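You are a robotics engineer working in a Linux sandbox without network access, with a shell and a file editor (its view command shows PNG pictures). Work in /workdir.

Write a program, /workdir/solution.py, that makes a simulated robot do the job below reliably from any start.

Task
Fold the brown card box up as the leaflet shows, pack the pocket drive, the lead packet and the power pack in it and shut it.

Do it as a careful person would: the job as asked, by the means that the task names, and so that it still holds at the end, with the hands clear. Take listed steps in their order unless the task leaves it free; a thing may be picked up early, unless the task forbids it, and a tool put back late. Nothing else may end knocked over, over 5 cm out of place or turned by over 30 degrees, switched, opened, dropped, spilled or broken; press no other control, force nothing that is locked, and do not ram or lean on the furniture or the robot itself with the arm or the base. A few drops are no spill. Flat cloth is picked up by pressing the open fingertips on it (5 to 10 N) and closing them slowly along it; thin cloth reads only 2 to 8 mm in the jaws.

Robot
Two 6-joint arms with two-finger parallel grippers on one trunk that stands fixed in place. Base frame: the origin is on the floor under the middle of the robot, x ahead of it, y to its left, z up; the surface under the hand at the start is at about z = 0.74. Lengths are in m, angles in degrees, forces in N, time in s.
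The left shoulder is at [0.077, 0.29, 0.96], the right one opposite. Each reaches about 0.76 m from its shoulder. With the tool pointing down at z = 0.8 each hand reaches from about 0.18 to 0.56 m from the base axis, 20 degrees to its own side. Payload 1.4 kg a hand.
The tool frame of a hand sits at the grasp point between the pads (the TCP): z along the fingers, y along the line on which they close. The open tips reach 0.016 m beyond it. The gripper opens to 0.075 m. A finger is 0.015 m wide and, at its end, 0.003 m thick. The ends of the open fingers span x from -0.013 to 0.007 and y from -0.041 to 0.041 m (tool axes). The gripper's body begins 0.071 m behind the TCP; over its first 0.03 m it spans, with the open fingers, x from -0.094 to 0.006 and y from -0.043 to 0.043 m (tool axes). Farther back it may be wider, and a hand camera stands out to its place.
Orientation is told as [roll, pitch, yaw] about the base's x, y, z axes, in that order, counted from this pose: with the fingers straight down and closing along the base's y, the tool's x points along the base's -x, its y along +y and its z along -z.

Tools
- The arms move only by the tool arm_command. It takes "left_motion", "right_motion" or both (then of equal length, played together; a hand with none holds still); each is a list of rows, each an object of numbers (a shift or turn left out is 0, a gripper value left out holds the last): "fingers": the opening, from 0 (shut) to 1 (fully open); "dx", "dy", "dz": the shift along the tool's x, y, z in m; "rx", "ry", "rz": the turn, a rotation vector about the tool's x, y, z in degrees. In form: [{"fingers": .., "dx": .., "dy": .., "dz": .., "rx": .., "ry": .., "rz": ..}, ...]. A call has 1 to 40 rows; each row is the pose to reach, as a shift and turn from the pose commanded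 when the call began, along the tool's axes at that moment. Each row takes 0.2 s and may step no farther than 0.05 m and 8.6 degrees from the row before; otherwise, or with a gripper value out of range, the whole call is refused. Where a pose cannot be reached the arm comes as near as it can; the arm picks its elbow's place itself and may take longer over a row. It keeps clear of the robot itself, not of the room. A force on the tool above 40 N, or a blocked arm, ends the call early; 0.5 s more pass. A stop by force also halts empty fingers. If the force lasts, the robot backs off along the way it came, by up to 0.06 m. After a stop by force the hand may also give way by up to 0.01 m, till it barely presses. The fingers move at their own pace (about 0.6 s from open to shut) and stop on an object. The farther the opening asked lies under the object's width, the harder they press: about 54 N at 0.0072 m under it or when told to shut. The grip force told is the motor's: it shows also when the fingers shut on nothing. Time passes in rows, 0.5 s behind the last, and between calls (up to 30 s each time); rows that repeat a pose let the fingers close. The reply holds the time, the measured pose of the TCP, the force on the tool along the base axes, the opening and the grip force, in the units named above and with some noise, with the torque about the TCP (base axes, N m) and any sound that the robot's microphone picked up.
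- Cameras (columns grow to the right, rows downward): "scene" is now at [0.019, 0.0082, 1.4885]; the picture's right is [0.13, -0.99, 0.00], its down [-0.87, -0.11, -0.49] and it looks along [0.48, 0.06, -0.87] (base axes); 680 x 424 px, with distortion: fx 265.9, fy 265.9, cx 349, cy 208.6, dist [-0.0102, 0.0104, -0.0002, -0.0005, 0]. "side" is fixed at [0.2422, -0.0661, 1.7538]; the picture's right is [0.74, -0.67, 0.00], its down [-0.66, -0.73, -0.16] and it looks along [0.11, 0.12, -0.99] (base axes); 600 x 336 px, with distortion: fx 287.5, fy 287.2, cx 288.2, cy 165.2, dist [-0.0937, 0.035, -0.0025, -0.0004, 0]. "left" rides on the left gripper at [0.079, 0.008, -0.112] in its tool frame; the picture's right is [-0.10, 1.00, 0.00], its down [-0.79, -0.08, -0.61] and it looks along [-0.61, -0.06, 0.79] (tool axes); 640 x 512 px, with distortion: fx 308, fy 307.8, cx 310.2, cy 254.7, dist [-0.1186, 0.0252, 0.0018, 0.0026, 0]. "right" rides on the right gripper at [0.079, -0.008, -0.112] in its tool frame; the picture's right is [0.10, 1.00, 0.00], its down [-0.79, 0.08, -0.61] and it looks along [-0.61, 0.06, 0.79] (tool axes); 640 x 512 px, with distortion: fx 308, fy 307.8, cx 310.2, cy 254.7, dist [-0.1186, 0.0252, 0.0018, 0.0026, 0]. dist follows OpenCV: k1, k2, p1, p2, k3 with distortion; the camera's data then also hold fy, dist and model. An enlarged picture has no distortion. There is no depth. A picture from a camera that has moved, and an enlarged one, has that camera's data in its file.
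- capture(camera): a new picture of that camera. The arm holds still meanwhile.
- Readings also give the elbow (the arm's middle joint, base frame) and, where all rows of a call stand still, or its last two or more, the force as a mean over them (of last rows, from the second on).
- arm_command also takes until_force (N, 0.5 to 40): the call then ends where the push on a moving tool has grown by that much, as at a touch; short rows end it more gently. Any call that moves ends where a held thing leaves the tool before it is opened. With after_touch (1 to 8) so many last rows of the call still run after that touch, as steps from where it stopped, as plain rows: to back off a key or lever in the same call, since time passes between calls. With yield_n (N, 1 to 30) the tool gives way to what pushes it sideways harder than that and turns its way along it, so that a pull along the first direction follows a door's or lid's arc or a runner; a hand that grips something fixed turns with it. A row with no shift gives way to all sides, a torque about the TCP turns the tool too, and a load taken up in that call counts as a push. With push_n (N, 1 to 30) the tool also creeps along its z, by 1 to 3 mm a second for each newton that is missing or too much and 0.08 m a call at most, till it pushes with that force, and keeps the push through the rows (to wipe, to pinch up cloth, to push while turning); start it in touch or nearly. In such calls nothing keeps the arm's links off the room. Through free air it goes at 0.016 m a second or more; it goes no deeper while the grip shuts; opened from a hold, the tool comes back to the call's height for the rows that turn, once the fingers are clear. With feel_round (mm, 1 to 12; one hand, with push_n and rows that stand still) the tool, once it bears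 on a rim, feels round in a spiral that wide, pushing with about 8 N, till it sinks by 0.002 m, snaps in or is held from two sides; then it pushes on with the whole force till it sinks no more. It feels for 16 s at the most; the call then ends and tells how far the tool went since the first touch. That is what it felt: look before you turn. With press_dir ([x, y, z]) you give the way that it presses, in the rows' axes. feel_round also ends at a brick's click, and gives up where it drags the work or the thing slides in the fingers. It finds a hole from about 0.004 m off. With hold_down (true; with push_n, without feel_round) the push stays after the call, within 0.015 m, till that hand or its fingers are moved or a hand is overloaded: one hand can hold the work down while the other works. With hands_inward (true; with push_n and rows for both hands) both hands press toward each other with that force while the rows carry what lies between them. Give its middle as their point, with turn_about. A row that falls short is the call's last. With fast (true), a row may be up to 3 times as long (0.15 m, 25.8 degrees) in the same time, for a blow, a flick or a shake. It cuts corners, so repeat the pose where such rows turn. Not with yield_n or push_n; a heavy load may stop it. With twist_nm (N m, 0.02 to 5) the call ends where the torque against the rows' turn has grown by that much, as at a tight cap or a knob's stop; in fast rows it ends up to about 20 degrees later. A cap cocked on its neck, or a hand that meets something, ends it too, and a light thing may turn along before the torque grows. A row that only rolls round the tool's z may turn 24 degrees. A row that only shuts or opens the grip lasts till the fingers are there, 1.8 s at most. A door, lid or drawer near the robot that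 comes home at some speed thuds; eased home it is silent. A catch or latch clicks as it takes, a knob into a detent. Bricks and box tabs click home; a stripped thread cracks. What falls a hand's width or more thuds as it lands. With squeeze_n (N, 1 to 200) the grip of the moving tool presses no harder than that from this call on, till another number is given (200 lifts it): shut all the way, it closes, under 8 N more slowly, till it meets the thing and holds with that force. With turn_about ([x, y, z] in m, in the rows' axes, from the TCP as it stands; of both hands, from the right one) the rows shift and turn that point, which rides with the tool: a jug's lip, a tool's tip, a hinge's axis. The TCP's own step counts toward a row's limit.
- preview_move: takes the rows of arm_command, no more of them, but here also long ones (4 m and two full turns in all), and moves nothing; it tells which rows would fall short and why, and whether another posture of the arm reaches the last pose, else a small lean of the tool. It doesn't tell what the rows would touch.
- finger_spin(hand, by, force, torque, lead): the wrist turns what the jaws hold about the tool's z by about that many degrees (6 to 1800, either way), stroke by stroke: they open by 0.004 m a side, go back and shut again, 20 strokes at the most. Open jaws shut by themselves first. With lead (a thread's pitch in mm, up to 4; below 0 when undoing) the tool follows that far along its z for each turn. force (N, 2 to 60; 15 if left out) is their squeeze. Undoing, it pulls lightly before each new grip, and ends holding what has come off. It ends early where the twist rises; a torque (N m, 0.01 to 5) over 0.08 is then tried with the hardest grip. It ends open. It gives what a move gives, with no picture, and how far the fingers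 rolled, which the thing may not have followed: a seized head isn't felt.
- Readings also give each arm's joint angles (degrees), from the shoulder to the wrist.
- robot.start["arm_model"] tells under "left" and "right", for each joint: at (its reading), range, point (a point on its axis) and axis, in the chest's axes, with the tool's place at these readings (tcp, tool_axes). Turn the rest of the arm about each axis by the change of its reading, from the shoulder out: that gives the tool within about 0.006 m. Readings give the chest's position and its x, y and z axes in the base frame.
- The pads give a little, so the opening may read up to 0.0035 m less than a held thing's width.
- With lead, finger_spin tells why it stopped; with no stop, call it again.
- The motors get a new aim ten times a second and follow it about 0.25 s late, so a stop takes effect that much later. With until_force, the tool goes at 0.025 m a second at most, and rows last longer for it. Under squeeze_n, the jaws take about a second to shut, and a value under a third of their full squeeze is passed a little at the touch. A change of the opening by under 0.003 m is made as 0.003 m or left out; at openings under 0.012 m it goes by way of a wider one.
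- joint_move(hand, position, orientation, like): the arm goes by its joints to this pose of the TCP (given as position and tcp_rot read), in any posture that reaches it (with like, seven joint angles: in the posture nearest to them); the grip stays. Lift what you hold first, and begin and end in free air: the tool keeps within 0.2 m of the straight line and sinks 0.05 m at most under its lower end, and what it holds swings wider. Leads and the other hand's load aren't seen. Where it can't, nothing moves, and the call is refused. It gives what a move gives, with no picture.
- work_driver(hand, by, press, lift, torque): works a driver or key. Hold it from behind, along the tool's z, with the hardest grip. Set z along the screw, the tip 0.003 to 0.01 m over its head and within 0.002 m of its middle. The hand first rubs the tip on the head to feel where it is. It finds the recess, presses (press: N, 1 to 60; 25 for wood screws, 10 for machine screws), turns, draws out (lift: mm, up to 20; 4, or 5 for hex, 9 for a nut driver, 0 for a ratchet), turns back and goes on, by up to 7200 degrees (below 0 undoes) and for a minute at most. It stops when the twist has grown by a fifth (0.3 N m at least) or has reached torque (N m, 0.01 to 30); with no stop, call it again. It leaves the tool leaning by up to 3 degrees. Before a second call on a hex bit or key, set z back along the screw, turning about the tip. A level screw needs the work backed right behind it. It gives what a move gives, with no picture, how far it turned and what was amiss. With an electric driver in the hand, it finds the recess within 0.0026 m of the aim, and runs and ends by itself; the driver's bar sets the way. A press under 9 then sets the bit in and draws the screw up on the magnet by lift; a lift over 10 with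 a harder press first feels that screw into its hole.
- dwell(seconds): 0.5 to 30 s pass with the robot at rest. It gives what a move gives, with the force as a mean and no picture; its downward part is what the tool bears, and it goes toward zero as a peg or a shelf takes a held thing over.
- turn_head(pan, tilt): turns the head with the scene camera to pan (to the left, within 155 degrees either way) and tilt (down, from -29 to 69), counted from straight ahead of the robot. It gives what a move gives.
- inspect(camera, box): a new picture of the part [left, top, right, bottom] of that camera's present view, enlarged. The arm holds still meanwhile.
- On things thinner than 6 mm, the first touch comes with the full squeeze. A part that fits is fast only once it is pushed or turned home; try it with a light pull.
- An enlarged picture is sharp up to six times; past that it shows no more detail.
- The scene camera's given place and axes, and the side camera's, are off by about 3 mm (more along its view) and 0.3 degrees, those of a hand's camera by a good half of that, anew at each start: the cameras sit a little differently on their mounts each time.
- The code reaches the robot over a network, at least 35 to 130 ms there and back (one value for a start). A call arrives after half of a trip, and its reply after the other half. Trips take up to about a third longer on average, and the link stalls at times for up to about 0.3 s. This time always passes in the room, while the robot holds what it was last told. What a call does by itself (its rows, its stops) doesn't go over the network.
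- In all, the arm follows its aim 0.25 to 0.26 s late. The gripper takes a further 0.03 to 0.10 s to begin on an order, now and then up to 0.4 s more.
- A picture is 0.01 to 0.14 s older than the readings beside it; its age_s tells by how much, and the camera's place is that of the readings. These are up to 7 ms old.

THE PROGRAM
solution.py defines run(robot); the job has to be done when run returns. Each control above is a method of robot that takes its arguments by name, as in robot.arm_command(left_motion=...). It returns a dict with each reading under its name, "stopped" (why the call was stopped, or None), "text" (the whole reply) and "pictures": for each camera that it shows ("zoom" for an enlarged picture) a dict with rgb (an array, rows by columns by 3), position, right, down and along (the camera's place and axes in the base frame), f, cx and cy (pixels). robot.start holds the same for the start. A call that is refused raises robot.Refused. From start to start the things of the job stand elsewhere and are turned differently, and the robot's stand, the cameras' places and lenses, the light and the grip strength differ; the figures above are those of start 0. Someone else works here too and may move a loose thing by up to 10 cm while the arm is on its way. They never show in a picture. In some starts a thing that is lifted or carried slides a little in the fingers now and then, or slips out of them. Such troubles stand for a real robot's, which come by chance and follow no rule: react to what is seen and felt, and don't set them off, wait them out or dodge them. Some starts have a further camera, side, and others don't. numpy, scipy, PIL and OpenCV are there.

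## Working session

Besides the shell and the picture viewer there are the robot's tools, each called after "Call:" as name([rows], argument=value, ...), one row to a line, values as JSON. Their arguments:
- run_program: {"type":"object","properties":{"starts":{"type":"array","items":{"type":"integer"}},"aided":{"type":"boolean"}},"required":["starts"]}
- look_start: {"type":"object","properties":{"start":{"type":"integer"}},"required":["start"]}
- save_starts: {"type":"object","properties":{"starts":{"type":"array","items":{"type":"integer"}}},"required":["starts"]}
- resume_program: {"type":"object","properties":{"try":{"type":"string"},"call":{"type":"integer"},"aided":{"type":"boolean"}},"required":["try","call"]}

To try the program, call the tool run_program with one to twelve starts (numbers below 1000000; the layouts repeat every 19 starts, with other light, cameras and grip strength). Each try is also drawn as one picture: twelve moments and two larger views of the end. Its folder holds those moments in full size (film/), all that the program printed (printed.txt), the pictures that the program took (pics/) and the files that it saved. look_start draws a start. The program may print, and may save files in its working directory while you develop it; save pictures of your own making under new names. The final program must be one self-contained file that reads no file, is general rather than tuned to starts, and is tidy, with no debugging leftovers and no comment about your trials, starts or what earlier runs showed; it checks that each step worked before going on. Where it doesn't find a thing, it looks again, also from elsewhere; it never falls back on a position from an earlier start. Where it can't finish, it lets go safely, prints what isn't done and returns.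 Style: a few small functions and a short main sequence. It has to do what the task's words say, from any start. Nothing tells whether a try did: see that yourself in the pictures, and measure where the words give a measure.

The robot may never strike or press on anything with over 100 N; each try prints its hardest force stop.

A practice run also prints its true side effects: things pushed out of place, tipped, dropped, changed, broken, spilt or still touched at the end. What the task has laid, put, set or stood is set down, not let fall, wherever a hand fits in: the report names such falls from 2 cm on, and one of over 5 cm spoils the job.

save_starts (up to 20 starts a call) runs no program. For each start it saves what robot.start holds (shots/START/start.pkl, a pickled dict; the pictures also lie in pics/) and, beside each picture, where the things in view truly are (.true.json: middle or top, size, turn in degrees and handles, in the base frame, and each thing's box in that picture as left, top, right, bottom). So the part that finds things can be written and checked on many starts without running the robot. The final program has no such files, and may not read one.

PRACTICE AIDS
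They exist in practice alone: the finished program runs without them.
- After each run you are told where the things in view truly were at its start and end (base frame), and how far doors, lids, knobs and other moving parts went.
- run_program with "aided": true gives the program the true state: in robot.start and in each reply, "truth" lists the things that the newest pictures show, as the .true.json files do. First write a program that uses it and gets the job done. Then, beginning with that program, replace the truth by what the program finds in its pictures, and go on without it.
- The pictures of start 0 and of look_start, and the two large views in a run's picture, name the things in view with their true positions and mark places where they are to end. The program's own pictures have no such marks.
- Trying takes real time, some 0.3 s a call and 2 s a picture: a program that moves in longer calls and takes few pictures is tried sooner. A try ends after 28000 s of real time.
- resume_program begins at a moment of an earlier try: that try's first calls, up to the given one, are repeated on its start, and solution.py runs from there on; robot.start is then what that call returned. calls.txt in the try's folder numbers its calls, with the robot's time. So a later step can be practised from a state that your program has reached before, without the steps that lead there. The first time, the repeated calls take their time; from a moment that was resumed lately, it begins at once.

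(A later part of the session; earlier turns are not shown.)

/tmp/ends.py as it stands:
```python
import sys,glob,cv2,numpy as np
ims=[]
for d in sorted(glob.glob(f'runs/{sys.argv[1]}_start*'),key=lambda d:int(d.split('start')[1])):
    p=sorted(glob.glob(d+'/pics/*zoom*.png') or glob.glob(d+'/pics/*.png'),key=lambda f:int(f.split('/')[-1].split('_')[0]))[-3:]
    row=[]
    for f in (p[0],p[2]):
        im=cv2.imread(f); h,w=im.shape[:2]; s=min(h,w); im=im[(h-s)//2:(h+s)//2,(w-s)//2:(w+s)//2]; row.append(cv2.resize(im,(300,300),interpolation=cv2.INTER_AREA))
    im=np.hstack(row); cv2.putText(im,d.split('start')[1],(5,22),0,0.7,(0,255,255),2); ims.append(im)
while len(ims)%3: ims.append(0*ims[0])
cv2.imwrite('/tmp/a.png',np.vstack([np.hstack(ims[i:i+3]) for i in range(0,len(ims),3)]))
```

Call:
run_program(starts=[87,88,89,90,91,93,94,95,96])

```text
start 87: the program ran to its end; ended at 1003 s after 387 calls; force stops 0; side effects: none; picture: runs/093_start87/film.png
truly, at the start (base frame, m): brown card box middle [0.336, -0.066, 0.741], turned -71.0 degrees; pocket drive middle [0.392, -0.264, 0.748], turned 155.0 degrees; brown card box inside top [0.338, -0.065, 0.743], turned -71.0 degrees; lead packet middle [0.59, -0.226, 0.751], turned 131.0 degrees; power pack middle [0.328, 0.149, 0.753], turned 16.0 degrees; brown card box left side middle [0.298, 0.046, 0.741], turned to 0.0 degrees (shut 90.0, open 0.0); brown card box left front ear middle [0.205, 0.014, 0.741], turned to -0.0 degrees (shut 90.0, open 0.0); brown card box front wall middle [0.246, -0.097, 0.741], turned to -0.0 degrees (shut 90.0, open 0.0); brown card box left back ear middle [0.388, 0.077, 0.741], turned to 0.0 degrees (shut 90.0, open 0.0); brown card box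 right front ear middle [0.282, -0.209, 0.741], turned to -0.0 degrees (shut 90.0, open 0.0); brown card box right side middle [0.375, -0.178, 0.741], turned to 0.0 degrees (shut 90.0, open 0.0); brown card box wall top middle [0.222, -0.105, 0.741], turned to -0.0 degrees (shut 90.0, open 0.0); brown card box inner wall middle [0.199, -0.113, 0.741], turned to -0.0 degrees (shut 90.0, open 0.0); brown card box back wall middle [0.427, -0.035, 0.741], turned to -0.0 degrees (shut 90.0, open 0.0); brown card box right back ear middle [0.464, -0.146, 0.741], turned to 0.0 degrees (shut 90.0, open 0.0); brown card box left lid wing middle [0.48, 0.098, 0.741], turned to 0.0 degrees (shut 90.0, open 0.0)
truly, at the end (base frame, m): brown card box middle [0.379, -0.052, 0.741], turned -42.0 degrees; pocket drive middle [0.424, -0.077, 0.751], turned -130.0 degrees; brown card box inside top [0.38, -0.051, 0.743], turned -42.0 degrees; lead packet middle [0.342, -0.01, 0.754], turned -132.0 degrees; power pack middle [0.375, -0.042, 0.756], turned 47.0 degrees; blue usb plug middle [0.25, 0.278, 0.744], turned -90.0 degrees; red usb plug middle [0.25, 0.32, 0.744], turned -90.0 degrees; brown card box wall top middle [0.332, -0.105, 0.785], turned to 88.8 degrees (shut 90.0, open 0.0); blue usb lead middle [0.405, 0.265, 0.743]; red usb lead middle [0.405, 0.307, 0.743]; brown card box right front ear middle [0.384, -0.151, 0.763], turned to 89.5 degrees (shut 90.0, open 0.0); usb hub middle [0.323, 0.45, 0.764], turned -90.0 degrees; brown card box front wall middle [0.33, -0.108, 0.763], turned to 89.3 degrees (shut 90.0, open 0.0); brown card box inner wall middle [0.334, -0.102, 0.764], turned to 90.2 degrees (shut 90.0, open 0.0); brown card box lid flap middle [0.337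, -0.099, 0.764], turned to 85.4 degrees (shut 90.0, open 0.0); drive bank middle [0.462, 0.45, 0.785], turned -90.0 degrees
truly, parts that move: brown card box left side turns from 90 (shut) to 0 (open) degrees: 0 at the start, -14.6 to 92.3 on the way, 89.3 at the end; brown card box left front ear turns from 90 (shut) to 0 (open) degrees: -0 at the start, -0 to 156.7 on the way, 89.5 at the end; brown card box front wall turns from 90 (shut) to 0 (open) degrees: -0 at the start, -0 to 90.6 on the way, 89.3 at the end; brown card box left back ear turns from 90 (shut) to 0 (open) degrees: 0 at the start, 0 to 161 on the way, 90.1 at the end; brown card box right front ear turns from 90 (shut) to 0 (open) degrees: -0 at the start, -25.9 to 136.3 on the way, 89.5 at the end; brown card box right side turns from 90 (shut) to 0 (open) degrees: 0 at the start, 0 to 145.3 on the way, 89.8 at the end; brown card box wall top turns from 90 (shut) to 0 (open) degrees: -0 at the start, -0 to 88.9 on the way, 88.8 at the end; brown card box inner wall turns from 90 (shut) to 0 (open) degrees: -0 at the start, -0 to 110.3 on the way, 90.2 at the end
The box is folded, packed and shut.

start 88: the program ran to its end; ended at 1070 s after 409 calls; force stops 0; side effects: none; picture: runs/093_start88/film.png
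truly, at the start (base frame, m): brown card box middle [0.329, 0.049, 0.741], turned -72.0 degrees; pocket drive middle [0.26, -0.175, 0.748], turned -33.0 degrees; brown card box inside top [0.33, 0.05, 0.743], turned -72.0 degrees; lead packet middle [0.534, -0.116, 0.751], turned -37.0 degrees; power pack middle [0.423, 0.257, 0.753], turned 178.0 degrees; brown card box left back ear middle [0.382, 0.191, 0.741], turned to 0.0 degrees (shut 90.0, open 0.0); brown card box left side middle [0.292, 0.161, 0.741], turned to 0.0 degrees (shut 90.0, open 0.0); brown card box back wall middle [0.42, 0.079, 0.741], turned to -0.0 degrees (shut 90.0, open 0.0); brown card box left lid wing middle [0.474, 0.211, 0.741], turned to 0.0 degrees (shut 90.0, open 0.0); brown card box right front ear middle [0.273, -0.094, 0.741], turned to -0.0 degrees (shut 90.0, open 0.0); brown card box right side middle [0.366, -0.063, 0.741], turned to 0.0 degrees (shut 90.0, open 0.0); brown card box lid middle [0.506, 0.107, 0.741], turned to 0.0 degrees (shut 90.0, open 0.0); brown card box left front ear middle [0.199, 0.13, 0.741], turned to -0.0 degrees (shut 90.0, open 0.0); brown card box front wall middle [0.238, 0.019, 0.741], turned to -0.0 degrees (shut 90.0, open 0.0); blue usb lead middle [0.355, 0.365, 0.743]; brown card box right back ear middle [0.456, -0.033, 0.741], turned to 0.0 degrees (shut 90.0, open 0.0)
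truly, at the end (base frame, m): brown card box middle [0.384, -0.015, 0.741], turned -42.0 degrees; pocket drive middle [0.429, -0.04, 0.751], turned 48.0 degrees; brown card box inside top [0.385, -0.013, 0.743], turned -42.0 degrees; lead packet middle [0.348, 0.03, 0.754], turned 48.0 degrees; power pack middle [0.38, -0.006, 0.756], turned -131.0 degrees; blue usb lead middle [0.355, 0.365, 0.743]; blue usb plug middle [0.2, 0.378, 0.744], turned -90.0 degrees; red usb lead middle [0.355, 0.407, 0.743]; brown card box right front ear middle [0.389, -0.114, 0.763], turned to 89.5 degrees (shut 90.0, open 0.0); brown card box wall top middle [0.337, -0.068, 0.785], turned to 89.5 degrees (shut 90.0, open 0.0); brown card box left back ear middle [0.377, 0.087, 0.763], turned to 89.4 degrees (shut 90.0, open 0.0); red usb plug middle [0.2, 0.42, 0.744], turned -90.0 degrees; brown card box left lid wing middle [0.318, 0.05, 0.767], turned to 87.8 degrees (shut 90.0, open 0.0); brown card box front wall middle [0.335, -0.07, 0.763], turned to 89.3 degrees (shut 90.0, open 0.0); brown card box left side middle [0.312, 0.05, 0.763], turned to 89.2 degrees (shut 90.0, open 0.0); brown card box inner wall middle [0.34, -0.065, 0.763], turned to 89.6 degrees (shut 90.0, open 0.0)
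truly, parts that move: brown card box left back ear turns from 90 (shut) to 0 (open) degrees: 0 at the start, 0 to 162.3 on the way, 89.4 at the end; brown card box left side turns from 90 (shut) to 0 (open) degrees: 0 at the start, -7.2 to 92.2 on the way, 89.2 at the end; brown card box back wall turns from 90 (shut) to 0 (open) degrees: -0 at the start, -1 to 90.6 on the way, 90.6 at the end; brown card box left lid wing turns from 90 (shut) to 0 (open) degrees: 0 at the start, 0 to 151 on the way, 87.8 at the end; brown card box right front ear turns from 90 (shut) to 0 (open) degrees: -0 at the start, -17.4 to 133.5 on the way, 89.5 at the end; brown card box right side turns from 90 (shut) to 0 (open) degrees: 0 at the start, 0 to 142.2 on the way, 89.7 at the end; brown card box lid turns from 90 (shut) to 0 (open) degrees: 0 at the start, -0.6 to 93.4 on the way, 93.4 at the end; brown card box left front ear turns from 90 (shut) to 0 (open) degrees: -0 at the start, -0 to 154.9 on the way, 89.5 at the end
The box is folded, packed and shut.

start 89: the program ran to its end; ended at 1088 s after 420 calls; force stops 0; side effects: none; picture: runs/093_start89/film.png
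truly, at the start (base frame, m): brown card box middle [0.417, 0.084, 0.741], turned -81.0 degrees; pocket drive middle [0.426, -0.117, 0.748], turned 98.0 degrees; brown card box inside top [0.419, 0.084, 0.743], turned -81.0 degrees; lead packet middle [0.612, -0.09, 0.751], turned -21.0 degrees; power pack middle [0.603, 0.322, 0.753], turned 16.0 degrees; brown card box left side middle [0.399, 0.201, 0.741], turned to 0.0 degrees (shut 90.0, open 0.0); brown card box left front ear middle [0.302, 0.186, 0.741], turned to -0.0 degrees (shut 90.0, open 0.0); brown card box front wall middle [0.322, 0.069, 0.741], turned to -0.0 degrees (shut 90.0, open 0.0); brown card box wall top middle [0.298, 0.065, 0.741], turned to -0.0 degrees (shut 90.0, open 0.0); brown card box left back ear middle [0.493, 0.215, 0.741], turned to 0.0 degrees (shut 90.0, open 0.0); brown card box inner wall middle [0.273, 0.062, 0.741], turned to 0.0 degrees (shut 90.0, open 0.0); brown card box back wall middle [0.512, 0.098, 0.741], turned to -0.0 degrees (shut 90.0, open 0.0); brown card box right side middle [0.435, -0.033, 0.741], turned to 0.0 degrees (shut 90.0, open 0.0); brown card box right front ear middle [0.338, -0.048, 0.741], turned to -0.0 degrees (shut 90.0, open 0.0); brown card box left lid wing middle [0.587, 0.219, 0.741], turned to 0.0 degrees (shut 90.0, open 0.0); blue usb plug middle [0.3, 0.428, 0.744], turned -90.0 degrees
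truly, at the end (base frame, m): brown card box middle [0.382, 0.041, 0.741], turned -42.0 degrees; pocket drive middle [0.426, 0.017, 0.751], turned -131.0 degrees; brown card box inside top [0.383, 0.043, 0.743], turned -42.0 degrees; lead packet middle [0.344, 0.086, 0.754], turned 48.0 degrees; power pack middle [0.379, 0.048, 0.756], turned 49.0 degrees; brown card box left back ear middle [0.375, 0.142, 0.763], turned to 89.5 degrees (shut 90.0, open 0.0); brown card box left lid wing middle [0.315, 0.105, 0.765], turned to 88.2 degrees (shut 90.0, open 0.0); brown card box left side middle [0.309, 0.105, 0.763], turned to 89.4 degrees (shut 90.0, open 0.0); blue usb plug middle [0.3, 0.428, 0.744], turned -90.0 degrees; red usb plug middle [0.3, 0.47, 0.744], turned -90.0 degrees; brown card box back wall middle [0.431, 0.097, 0.763], turned to 89.0 degrees (shut 90.0, open 0.0); blue usb lead middle [0.455, 0.415, 0.743]; brown card box lid middle [0.386, 0.046, 0.782], turned to 93.3 degrees (shut 90.0, open 0.0); brown card box right front ear middle [0.387, -0.058, 0.763], turned to 89.5 degrees (shut 90.0, open 0.0); brown card box left front ear middle [0.283, 0.034, 0.763], turned to 89.5 degrees (shut 90.0, open 0.0); brown card box wall top middle [0.335, -0.012, 0.785], turned to 89.5 degrees (shut 90.0, open 0.0)
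truly, parts that move: brown card box left side turns from 90 (shut) to 0 (open) degrees: 0 at the start, -10.8 to 92.2 on the way, 89.4 at the end; brown card box left front ear turns from 90 (shut) to 0 (open) degrees: -0 at the start, -0 to 155.1 on the way, 89.5 at the end; brown card box front wall turns from 90 (shut) to 0 (open) degrees: -0 at the start, -0 to 90.6 on the way, 89.3 at the end; brown card box wall top turns from 90 (shut) to 0 (open) degrees: -0 at the start, -0 to 98.1 on the way, 89.5 at the end; brown card box left back ear turns from 90 (shut) to 0 (open) degrees: 0 at the start, 0 to 163.2 on the way, 89.5 at the end; brown card box inner wall turns from 90 (shut) to 0 (open) degrees: 0 at the start, 0 to 109.9 on the way, 90 at the end; brown card box back wall turns from 90 (shut) to 0 (open) degrees: -0 at the start, -1 to 90.6 on the way, 89 at the end; brown card box right side turns from 90 (shut) to 0 (open) degrees: 0 at the start, 0 to 143.1 on the way, 89.8 at the end
Setback: something is caught in the front wall
The box is folded, packed and shut.

start 90: the program ran to its end; ended at 1045 s after 399 calls; force stops 0; side effects: none; picture: runs/093_start90/film.png
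truly, at the start (base frame, m): brown card box middle [0.368, -0.008, 0.741], turned -77.0 degrees; pocket drive middle [0.405, -0.213, 0.748], turned 89.0 degrees; brown card box inside top [0.37, -0.007, 0.743], turned -77.0 degrees; lead packet middle [0.563, -0.213, 0.751], turned 159.0 degrees; power pack middle [0.357, 0.264, 0.753], turned 2.0 degrees; brown card box left side middle [0.341, 0.108, 0.741], turned to 0.0 degrees (shut 90.0, open 0.0); brown card box right front ear middle [0.3, -0.145, 0.741], turned to -0.0 degrees (shut 90.0, open 0.0); brown card box left front ear middle [0.246, 0.085, 0.741], turned to -0.0 degrees (shut 90.0, open 0.0); brown card box right side middle [0.395, -0.123, 0.741], turned to 0.0 degrees (shut 90.0, open 0.0); brown card box front wall middle [0.275, -0.029, 0.741], turned to -0.0 degrees (shut 90.0, open 0.0); brown card box left back ear middle [0.434, 0.129, 0.741], turned to 0.0 degrees (shut 90.0, open 0.0); brown card box wall top middle [0.251, -0.035, 0.741], turned to -0.0 degrees (shut 90.0, open 0.0); brown card box inner wall middle [0.227, -0.041, 0.741], turned to 0.0 degrees (shut 90.0, open 0.0); brown card box back wall middle [0.461, 0.014, 0.741], turned to -0.0 degrees (shut 90.0, open 0.0); brown card box right back ear middle [0.488, -0.101, 0.741], turned to 0.0 degrees (shut 90.0, open 0.0); blue usb plug middle [0.25, 0.328, 0.744], turned -90.0 degrees
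truly, at the end (base frame, m): brown card box middle [0.387, -0.052, 0.741], turned -41.0 degrees; pocket drive middle [0.433, -0.077, 0.751], turned 50.0 degrees; brown card box inside top [0.389, -0.051, 0.743], turned -41.0 degrees; lead packet middle [0.349, -0.01, 0.754], turned -130.0 degrees; power pack middle [0.387, -0.043, 0.756], turned 46.0 degrees; blue usb plug middle [0.25, 0.328, 0.744], turned -90.0 degrees; brown card box wall top middle [0.341, -0.106, 0.785], turned to 88.6 degrees (shut 90.0, open 0.0); red usb plug middle [0.25, 0.37, 0.744], turned -90.0 degrees; blue usb lead middle [0.405, 0.315, 0.743]; brown card box right front ear middle [0.393, -0.151, 0.763], turned to 89.5 degrees (shut 90.0, open 0.0); red usb lead middle [0.405, 0.357, 0.743]; brown card box front wall middle [0.339, -0.108, 0.763], turned to 89.3 degrees (shut 90.0, open 0.0); brown card box inner wall middle [0.343, -0.103, 0.764], turned to 90.5 degrees (shut 90.0, open 0.0); brown card box lid flap middle [0.346, -0.1, 0.763], turned to 85.8 degrees (shut 90.0, open 0.0); usb hub middle [0.323, 0.5, 0.764], turned -90.0 degrees; brown card box left front ear middle [0.288, -0.06, 0.763], turned to 89.5 degrees (shut 90.0, open 0.0)
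truly, parts that move: brown card box left side turns from 90 (shut) to 0 (open) degrees: 0 at the start, -10.2 to 92.2 on the way, 89.3 at the end; brown card box right front ear turns from 90 (shut) to 0 (open) degrees: -0 at the start, -22.3 to 137.4 on the way, 89.5 at the end; brown card box left front ear turns from 90 (shut) to 0 (open) degrees: -0 at the start, -0 to 157.3 on the way, 89.5 at the end; brown card box right side turns from 90 (shut) to 0 (open) degrees: 0 at the start, 0 to 144 on the way, 89.7 at the end; brown card box front wall turns from 90 (shut) to 0 (open) degrees: -0 at the start, -0 to 90.6 on the way, 89.3 at the end; brown card box left back ear turns from 90 (shut) to 0 (open) degrees: 0 at the start, 0 to 160.8 on the way, 90.3 at the end; brown card box wall top turns from 90 (shut) to 0 (open) degrees: -0 at the start, -0 to 88.6 on the way, 88.6 at the end; brown card box inner wall turns from 90 (shut) to 0 (open) degrees: 0 at the start, 0 to 110.4 on the way, 90.5 at the end
Setback: the power pack has moved
The box is folded, packed and shut.

start 91: the program ran to its end; ended at 1086 s after 395 calls; force stops 0; side effects: none; picture: runs/093_start91/film.png
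truly, at the start (base frame, m): brown card box middle [0.327, 0.092, 0.741], turned -72.0 degrees; pocket drive middle [0.32, -0.132, 0.748], turned 153.0 degrees; brown card box inside top [0.329, 0.092, 0.743], turned -72.0 degrees; lead packet middle [0.472, -0.109, 0.751], turned 47.0 degrees; power pack middle [0.547, 0.295, 0.753], turned -74.0 degrees; brown card box right front ear middle [0.27, -0.051, 0.741], turned to -0.0 degrees (shut 90.0, open 0.0); brown card box right side middle [0.363, -0.021, 0.741], turned to 0.0 degrees (shut 90.0, open 0.0); brown card box left side middle [0.291, 0.204, 0.741], turned to 0.0 degrees (shut 90.0, open 0.0); brown card box front wall middle [0.236, 0.063, 0.741], turned to -0.0 degrees (shut 90.0, open 0.0); brown card box wall top middle [0.212, 0.055, 0.741], turned to -0.0 degrees (shut 90.0, open 0.0); brown card box inner wall middle [0.189, 0.048, 0.741], turned to 0.0 degrees (shut 90.0, open 0.0); brown card box left front ear middle [0.198, 0.174, 0.741], turned to -0.0 degrees (shut 90.0, open 0.0); brown card box left back ear middle [0.382, 0.233, 0.741], turned to 0.0 degrees (shut 90.0, open 0.0); brown card box back wall middle [0.419, 0.12, 0.741], turned to -0.0 degrees (shut 90.0, open 0.0); brown card box right back ear middle [0.454, 0.008, 0.741], turned to 0.0 degrees (shut 90.0, open 0.0); brown card box left lid wing middle [0.475, 0.252, 0.741], turned to 0.0 degrees (shut 90.0, open 0.0)
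truly, at the end (base frame, m): brown card box middle [0.384, 0.038, 0.741], turned -42.0 degrees; pocket drive middle [0.428, 0.014, 0.751], turned -131.0 degrees; brown card box inside top [0.385, 0.039, 0.743], turned -42.0 degrees; lead packet middle [0.348, 0.082, 0.754], turned 47.0 degrees; power pack middle [0.381, 0.045, 0.756], turned 49.0 degrees; brown card box left back ear middle [0.377, 0.139, 0.763], turned to 89.3 degrees (shut 90.0, open 0.0); brown card box left lid wing middle [0.318, 0.103, 0.765], turned to 88.3 degrees (shut 90.0, open 0.0); brown card box left side middle [0.312, 0.102, 0.763], turned to 89.5 degrees (shut 90.0, open 0.0); blue usb lead middle [0.355, 0.415, 0.743]; blue usb plug middle [0.2, 0.428, 0.744], turned -90.0 degrees; red usb lead middle [0.355, 0.457, 0.743]; brown card box back wall middle [0.434, 0.094, 0.763], turned to 87.2 degrees (shut 90.0, open 0.0); brown card box lid middle [0.389, 0.043, 0.782], turned to 95.1 degrees (shut 90.0, open 0.0); red usb plug middle [0.2, 0.47, 0.744], turned -90.0 degrees; brown card box right front ear middle [0.388, -0.061, 0.763], turned to 89.6 degrees (shut 90.0, open 0.0); brown card box left front ear middle [0.285, 0.031, 0.763], turned to 89.5 degrees (shut 90.0, open 0.0)
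truly, parts that move: brown card box right front ear turns from 90 (shut) to 0 (open) degrees: -0 at the start, -22.9 to 132.9 on the way, 89.6 at the end; brown card box right side turns from 90 (shut) to 0 (open) degrees: 0 at the start, 0 to 144.3 on the way, 91 at the end; brown card box left side turns from 90 (shut) to 0 (open) degrees: 0 at the start, -7.8 to 92.3 on the way, 89.5 at the end; brown card box front wall turns from 90 (shut) to 0 (open) degrees: -0 at the start, -0 to 90.6 on the way, 89.3 at the end; brown card box wall top turns from 90 (shut) to 0 (open) degrees: -0 at the start, -0 to 98.2 on the way, 92.5 at the end; brown card box inner wall turns from 90 (shut) to 0 (open) degrees: 0 at the start, 0 to 110.4 on the way, 86.8 at the end; brown card box left front ear turns from 90 (shut) to 0 (open) degrees: -0 at the start, -0 to 154.5 on the way, 89.5 at the end; brown card box left back ear turns from 90 (shut) to 0 (open) degrees: 0 at the start, 0 to 160.1 on the way, 89.3 at the end
The box is folded, packed and shut.

start 93: the program ran to its end; ended at 1186 s after 445 calls; force stops 0; side effects: none; picture: runs/093_start93/film.png
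truly, at the start (base frame, m): brown card box middle [0.342, 0.002, 0.741], turned -83.0 degrees; pocket drive middle [0.234, -0.234, 0.748], turned 67.0 degrees; brown card box inside top [0.343, 0.003, 0.743], turned -83.0 degrees; lead packet middle [0.496, -0.188, 0.751], turned -28.0 degrees; power pack middle [0.485, 0.23, 0.753], turned 140.0 degrees; brown card box left side middle [0.328, 0.12, 0.741], turned to 0.0 degrees (shut 90.0, open 0.0); brown card box left front ear middle [0.231, 0.108, 0.741], turned to -0.0 degrees (shut 90.0, open 0.0); brown card box left back ear middle [0.422, 0.131, 0.741], turned to 0.0 degrees (shut 90.0, open 0.0); brown card box front wall middle [0.247, -0.009, 0.741], turned to -0.0 degrees (shut 90.0, open 0.0); brown card box back wall middle [0.437, 0.014, 0.741], turned to -0.0 degrees (shut 90.0, open 0.0); brown card box wall top middle [0.222, -0.012, 0.741], turned to -0.0 degrees (shut 90.0, open 0.0); brown card box inner wall middle [0.198, -0.015, 0.741], turned to 0.0 degrees (shut 90.0, open 0.0); brown card box right front ear middle [0.258, -0.126, 0.741], turned to -0.0 degrees (shut 90.0, open 0.0); brown card box right side middle [0.356, -0.115, 0.741], turned to 0.0 degrees (shut 90.0, open 0.0); brown card box left lid wing middle [0.517, 0.132, 0.741], turned to 0.0 degrees (shut 90.0, open 0.0); brown card box lid middle [0.527, 0.024, 0.741], turned to 0.0 degrees (shut 90.0, open 0.0)
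truly, at the end (base frame, m): brown card box middle [0.386, -0.031, 0.741], turned -42.0 degrees; pocket drive middle [0.431, -0.058, 0.751], turned 50.0 degrees; brown card box inside top [0.387, -0.03, 0.743], turned -42.0 degrees; lead packet middle [0.354, 0.015, 0.754], turned 46.0 degrees; power pack middle [0.384, -0.023, 0.756], turned -132.0 degrees; blue usb lead middle [0.355, 0.315, 0.743]; red usb lead middle [0.355, 0.357, 0.743]; blue usb plug middle [0.2, 0.328, 0.744], turned -90.0 degrees; red usb plug middle [0.2, 0.37, 0.744], turned -90.0 degrees; brown card box wall top middle [0.339, -0.084, 0.785], turned to 88.6 degrees (shut 90.0, open 0.0); brown card box right front ear middle [0.39, -0.131, 0.763], turned to 89.5 degrees (shut 90.0, open 0.0); brown card box front wall middle [0.336, -0.087, 0.763], turned to 89.3 degrees (shut 90.0, open 0.0); brown card box inner wall middle [0.341, -0.081, 0.764], turned to 90.5 degrees (shut 90.0, open 0.0); brown card box lid flap middle [0.344, -0.078, 0.761], turned to 85.3 degrees (shut 90.0, open 0.0); usb hub middle [0.273, 0.5, 0.764], turned -90.0 degrees; brown card box left back ear middle [0.38, 0.069, 0.763], turned to 90.0 degrees (shut 90.0, open 0.0)
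truly, parts that move: brown card box left side turns from 90 (shut) to 0 (open) degrees: 0 at the start, -7.1 to 92.2 on the way, 89.5 at the end; brown card box left front ear turns from 90 (shut) to 0 (open) degrees: -0 at the start, -0 to 163.9 on the way, 89.5 at the end; brown card box left back ear turns from 90 (shut) to 0 (open) degrees: 0 at the start, -0.1 to 158.1 on the way, 90 at the end; brown card box front wall turns from 90 (shut) to 0 (open) degrees: -0 at the start, -0 to 90.8 on the way, 89.3 at the end; brown card box back wall turns from 90 (shut) to 0 (open) degrees: -0 at the start, -0.8 to 90.6 on the way, 90.6 at the end; brown card box wall top turns from 90 (shut) to 0 (open) degrees: -0 at the start, -0 to 88.6 on the way, 88.6 at the end; brown card box inner wall turns from 90 (shut) to 0 (open) degrees: 0 at the start, 0 to 111.1 on the way, 90.5 at the end; brown card box right front ear turns from 90 (shut) to 0 (open) degrees: -0 at the start, -27.9 to 135.1 on the way, 89.5 at the end
Setback: the power pack has moved
The box is folded, packed and shut.

start 94: the program ran to its end; ended at 1053 s after 396 calls; force stops 0; side effects: none; picture: runs/093_start94/film.png
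truly, at the start (base frame, m): brown card box middle [0.33, -0.056, 0.741], turned -106.0 degrees; pocket drive middle [0.289, -0.265, 0.748], turned 51.0 degrees; brown card box inside top [0.332, -0.056, 0.743], turned -106.0 degrees; lead packet middle [0.494, -0.293, 0.751], turned -8.0 degrees; power pack middle [0.521, 0.178, 0.753], turned 22.0 degrees; brown card box left front ear middle [0.269, 0.085, 0.741], turned to -0.0 degrees (shut 90.0, open 0.0); brown card box right side middle [0.297, -0.169, 0.741], turned to 0.0 degrees (shut 90.0, open 0.0); brown card box right back ear middle [0.389, -0.195, 0.741], turned to 0.0 degrees (shut 90.0, open 0.0); brown card box left side middle [0.363, 0.058, 0.741], turned to 0.0 degrees (shut 90.0, open 0.0); brown card box front wall middle [0.238, -0.029, 0.741], turned to -0.0 degrees (shut 90.0, open 0.0); brown card box wall top middle [0.214, -0.022, 0.741], turned to -0.0 degrees (shut 90.0, open 0.0); brown card box inner wall middle [0.191, -0.015, 0.741], turned to 0.0 degrees (shut 90.0, open 0.0); brown card box right front ear middle [0.203, -0.142, 0.741], turned to -0.0 degrees (shut 90.0, open 0.0); brown card box right lid wing middle [0.482, -0.212, 0.741], turned to 0.0 degrees (shut 90.0, open 0.0); brown card box back wall middle [0.422, -0.082, 0.741], turned to -0.0 degrees (shut 90.0, open 0.0); brown card box left back ear middle [0.454, 0.031, 0.741], turned to 0.0 degrees (shut 90.0, open 0.0)
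truly, at the end (base frame, m): brown card box middle [0.379, -0.053, 0.741], turned -42.0 degrees; pocket drive middle [0.426, -0.076, 0.751], turned 50.0 degrees; brown card box inside top [0.38, -0.051, 0.743], turned -42.0 degrees; lead packet middle [0.343, -0.008, 0.754], turned 47.0 degrees; power pack middle [0.376, -0.044, 0.756], turned 51.0 degrees; blue usb lead middle [0.355, 0.265, 0.743]; red usb lead middle [0.355, 0.307, 0.743]; blue usb plug middle [0.2, 0.278, 0.744], turned -90.0 degrees; brown card box wall top middle [0.332, -0.106, 0.785], turned to 89.4 degrees (shut 90.0, open 0.0); red usb plug middle [0.2, 0.32, 0.744], turned -90.0 degrees; brown card box right front ear middle [0.384, -0.152, 0.763], turned to 89.5 degrees (shut 90.0, open 0.0); usb hub middle [0.273, 0.45, 0.764], turned -90.0 degrees; brown card box front wall middle [0.33, -0.108, 0.763], turned to 89.3 degrees (shut 90.0, open 0.0); brown card box inner wall middle [0.335, -0.103, 0.763], turned to 89.8 degrees (shut 90.0, open 0.0); brown card box lid flap middle [0.337, -0.1, 0.764], turned to 87.3 degrees (shut 90.0, open 0.0); drive bank middle [0.412, 0.45, 0.785], turned -90.0 degrees
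truly, parts that move: brown card box left front ear turns from 90 (shut) to 0 (open) degrees: -0 at the start, -0 to 155.6 on the way, 89.5 at the end; brown card box right side turns from 90 (shut) to 0 (open) degrees: 0 at the start, 0 to 145 on the way, 90 at the end; brown card box right back ear turns from 90 (shut) to 0 (open) degrees: 0 at the start, -24.9 to 151.4 on the way, 90.1 at the end; brown card box left side turns from 90 (shut) to 0 (open) degrees: 0 at the start, -9.7 to 92.2 on the way, 89.2 at the end; brown card box front wall turns from 90 (shut) to 0 (open) degrees: -0 at the start, -0 to 90.6 on the way, 89.3 at the end; brown card box wall top turns from 90 (shut) to 0 (open) degrees: -0 at the start, -5.3 to 89.5 on the way, 89.4 at the end; brown card box inner wall turns from 90 (shut) to 0 (open) degrees: 0 at the start, -0.4 to 111.1 on the way, 89.8 at the end; brown card box right front ear turns from 90 (shut) to 0 (open) degrees: -0 at the start, -24.9 to 135.4 on the way, 89.5 at the end
Setback: the lead packet has moved
The box is folded, packed and shut.

start 95: the program ran to its end; ended at 1009 s after 384 calls; force stops 0; side effects: none; picture: runs/093_start95/film.png
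truly, at the start (base frame, m): brown card box middle [0.368, 0.021, 0.741], turned -106.0 degrees; pocket drive middle [0.368, -0.213, 0.748], turned 147.0 degrees; brown card box inside top [0.37, 0.02, 0.743], turned -106.0 degrees; lead packet middle [0.513, -0.221, 0.751], turned 63.0 degrees; power pack middle [0.315, 0.229, 0.753], turned -51.0 degrees; brown card box right side middle [0.336, -0.093, 0.741], turned to 0.0 degrees (shut 90.0, open 0.0); brown card box wall top middle [0.252, 0.054, 0.741], turned to -0.0 degrees (shut 90.0, open 0.0); brown card box inner wall middle [0.229, 0.061, 0.741], turned to 0.0 degrees (shut 90.0, open 0.0); brown card box front wall middle [0.276, 0.047, 0.741], turned to -0.0 degrees (shut 90.0, open 0.0); brown card box right front ear middle [0.242, -0.065, 0.741], turned to -0.0 degrees (shut 90.0, open 0.0); brown card box left front ear middle [0.307, 0.161, 0.741], turned to -0.0 degrees (shut 90.0, open 0.0); brown card box right back ear middle [0.427, -0.119, 0.741], turned to 0.0 degrees (shut 90.0, open 0.0); brown card box left side middle [0.401, 0.134, 0.741], turned to 0.0 degrees (shut 90.0, open 0.0); brown card box back wall middle [0.46, -0.006, 0.741], turned to -0.0 degrees (shut 90.0, open 0.0); brown card box right lid wing middle [0.52, -0.135, 0.741], turned to 0.0 degrees (shut 90.0, open 0.0); brown card box left back ear middle [0.492, 0.108, 0.741], turned to 0.0 degrees (shut 90.0, open 0.0)
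truly, at the end (base frame, m): brown card box middle [0.385, -0.034, 0.741], turned -42.0 degrees; pocket drive middle [0.43, -0.058, 0.751], turned -131.0 degrees; brown card box inside top [0.386, -0.033, 0.743], turned -42.0 degrees; lead packet middle [0.347, 0.009, 0.754], turned 48.0 degrees; power pack middle [0.382, -0.025, 0.756], turned 48.0 degrees; blue usb plug middle [0.25, 0.328, 0.744], turned -90.0 degrees; red usb plug middle [0.25, 0.37, 0.744], turned -90.0 degrees; blue usb lead middle [0.405, 0.315, 0.743]; red usb lead middle [0.405, 0.357, 0.743]; brown card box wall top middle [0.337, -0.087, 0.785], turned to 89.5 degrees (shut 90.0, open 0.0); brown card box right front ear middle [0.389, -0.133, 0.763], turned to 89.5 degrees (shut 90.0, open 0.0); brown card box front wall middle [0.335, -0.089, 0.763], turned to 89.3 degrees (shut 90.0, open 0.0); brown card box inner wall middle [0.34, -0.084, 0.763], turned to 89.5 degrees (shut 90.0, open 0.0); brown card box lid flap middle [0.343, -0.081, 0.763], turned to 87.2 degrees (shut 90.0, open 0.0); usb hub middle [0.323, 0.5, 0.764], turned -90.0 degrees; brown card box left back ear middle [0.378, 0.067, 0.763], turned to 89.5 degrees (shut 90.0, open 0.0)
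truly, parts that move: brown card box right side turns from 90 (shut) to 0 (open) degrees: 0 at the start, 0 to 144.4 on the way, 89.8 at the end; brown card box wall top turns from 90 (shut) to 0 (open) degrees: -0 at the start, -0 to 89.6 on the way, 89.5 at the end; brown card box inner wall turns from 90 (shut) to 0 (open) degrees: 0 at the start, 0 to 110.4 on the way, 89.5 at the end; brown card box front wall turns from 90 (shut) to 0 (open) degrees: -0 at the start, -0 to 90.6 on the way, 89.3 at the end; brown card box right front ear turns from 90 (shut) to 0 (open) degrees: -0 at the start, -23.2 to 138 on the way, 89.5 at the end; brown card box left front ear turns from 90 (shut) to 0 (open) degrees: -0 at the start, -0 to 155.8 on the way, 89.5 at the end; brown card box right back ear turns from 90 (shut) to 0 (open) degrees: 0 at the start, -23.2 to 155.3 on the way, 90.1 at the end; brown card box left side turns from 90 (shut) to 0 (open) degrees: 0 at the start, -8.7 to 92.2 on the way, 89.2 at the end
The box is folded, packed and shut.

start 96: the program ran to its end; ended at 1054 s after 399 calls; force stops 0; side effects: none; picture: runs/093_start96/film.png
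truly, at the start (base frame, m): brown card box middle [0.32, 0.042, 0.741], turned -101.0 degrees; pocket drive middle [0.287, -0.222, 0.748], turned -3.0 degrees; brown card box inside top [0.322, 0.042, 0.743], turned -101.0 degrees; lead packet middle [0.518, -0.22, 0.751], turned -65.0 degrees; power pack middle [0.487, 0.214, 0.753], turned -108.0 degrees; brown card box left side middle [0.342, 0.158, 0.741], turned to 0.0 degrees (shut 90.0, open 0.0); brown card box right back ear middle [0.392, -0.091, 0.741], turned to 0.0 degrees (shut 90.0, open 0.0); brown card box left front ear middle [0.246, 0.176, 0.741], turned to -0.0 degrees (shut 90.0, open 0.0); brown card box front wall middle [0.226, 0.06, 0.741], turned to -0.0 degrees (shut 90.0, open 0.0); brown card box right side middle [0.299, -0.074, 0.741], turned to 0.0 degrees (shut 90.0, open 0.0); brown card box left back ear middle [0.436, 0.14, 0.741], turned to 0.0 degrees (shut 90.0, open 0.0); brown card box wall top middle [0.202, 0.064, 0.741], turned to -0.0 degrees (shut 90.0, open 0.0); brown card box back wall middle [0.415, 0.024, 0.741], turned to -0.0 degrees (shut 90.0, open 0.0); brown card box inner wall middle [0.178, 0.069, 0.741], turned to 0.0 degrees (shut 90.0, open 0.0); brown card box right lid wing middle [0.486, -0.099, 0.741], turned to 0.0 degrees (shut 90.0, open 0.0); brown card box right front ear middle [0.203, -0.056, 0.741], turned to -0.0 degrees (shut 90.0, open 0.0)
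truly, at the end (base frame, m): brown card box middle [0.386, -0.028, 0.741], turned -42.0 degrees; pocket drive middle [0.432, -0.051, 0.751], turned 49.0 degrees; brown card box inside top [0.388, -0.027, 0.743], turned -42.0 degrees; lead packet middle [0.351, 0.017, 0.754], turned 47.0 degrees; power pack middle [0.384, -0.022, 0.756], turned -128.0 degrees; blue usb lead middle [0.355, 0.315, 0.743]; red usb lead middle [0.355, 0.357, 0.743]; blue usb plug middle [0.2, 0.328, 0.744], turned -90.0 degrees; red usb plug middle [0.2, 0.37, 0.744], turned -90.0 degrees; brown card box wall top middle [0.339, -0.081, 0.785], turned to 88.4 degrees (shut 90.0, open 0.0); brown card box right front ear middle [0.391, -0.127, 0.763], turned to 89.5 degrees (shut 90.0, open 0.0); brown card box front wall middle [0.337, -0.083, 0.763], turned to 89.3 degrees (shut 90.0, open 0.0); brown card box inner wall middle [0.342, -0.078, 0.764], turned to 90.7 degrees (shut 90.0, open 0.0); brown card box lid flap middle [0.344, -0.075, 0.762], turned to 85.4 degrees (shut 90.0, open 0.0); usb hub middle [0.273, 0.5, 0.764], turned -90.0 degrees; brown card box left back ear middle [0.38, 0.073, 0.763], turned to 89.4 degrees (shut 90.0, open 0.0)
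truly, parts that move: brown card box left side turns from 90 (shut) to 0 (open) degrees: 0 at the start, -11.6 to 92.3 on the way, 89.4 at the end; brown card box right back ear turns from 90 (shut) to 0 (open) degrees: 0 at the start, -17.7 to 148.2 on the way, 90.1 at the end; brown card box left front ear turns from 90 (shut) to 0 (open) degrees: -0 at the start, -0 to 156.6 on the way, 89.5 at the end; brown card box front wall turns from 90 (shut) to 0 (open) degrees: -0 at the start, -0 to 90.6 on the way, 89.3 at the end; brown card box right side turns from 90 (shut) to 0 (open) degrees: 0 at the start, 0 to 142.4 on the way, 89.6 at the end; brown card box left back ear turns from 90 (shut) to 0 (open) degrees: 0 at the start, 0 to 160.8 on the way, 89.4 at the end; brown card box wall top turns from 90 (shut) to 0 (open) degrees: -0 at the start, -0 to 88.5 on the way, 88.4 at the end; brown card box back wall turns from 90 (shut) to 0 (open) degrees: -0 at the start, -0.9 to 90.6 on the way, 90.6 at the end
Setback: something blocks the left hand
The box is folded, packed and shut.
```

```bash
cd /workdir && cmp solution.py dev/final_090.py && echo same; python /tmp/ends.py 093; wc solution.py; ls
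```

```text
same
  2148  13187 104556 solution.py
dev
last.sh
pics
runs
shots
solution.py
start0
```

View /tmp/a.png

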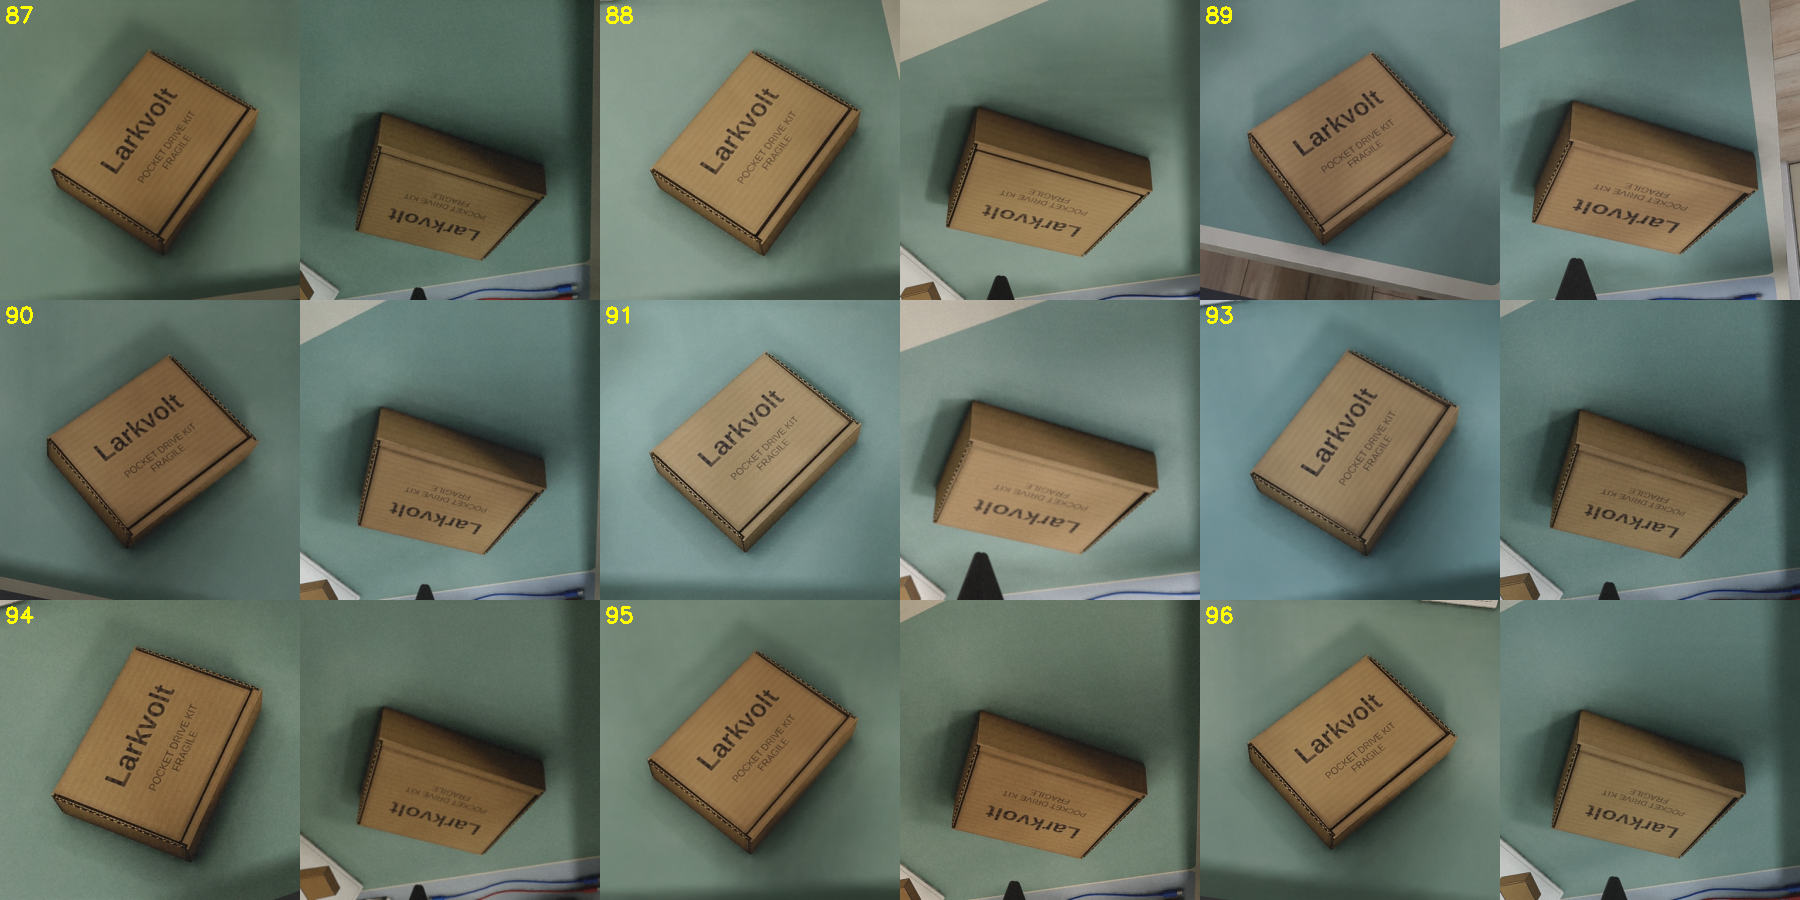

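```bash
cd /workdir && ls -la /tmp/a.png; ls runs | tail -25; grep -nE "open\(|pickle|imread|imwrite|truth|\.save\(" solution.py; python -m py_compile solution.py && echo compiles
```

```text
-rw-r--r-- 1 agent agent 2098718 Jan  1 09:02 /tmp/a.png
089_start74
089_start75
089_start76
089_start77
090_start78
090_start79
090_start80
090_start81
090_start82
090_start83
090_start84
090_start85
090_start86
090_start92
091_start92
092_start92
093_start87
093_start88
093_start89
093_start90
093_start91
093_start93
093_start94
093_start95
093_start96
compiles
```

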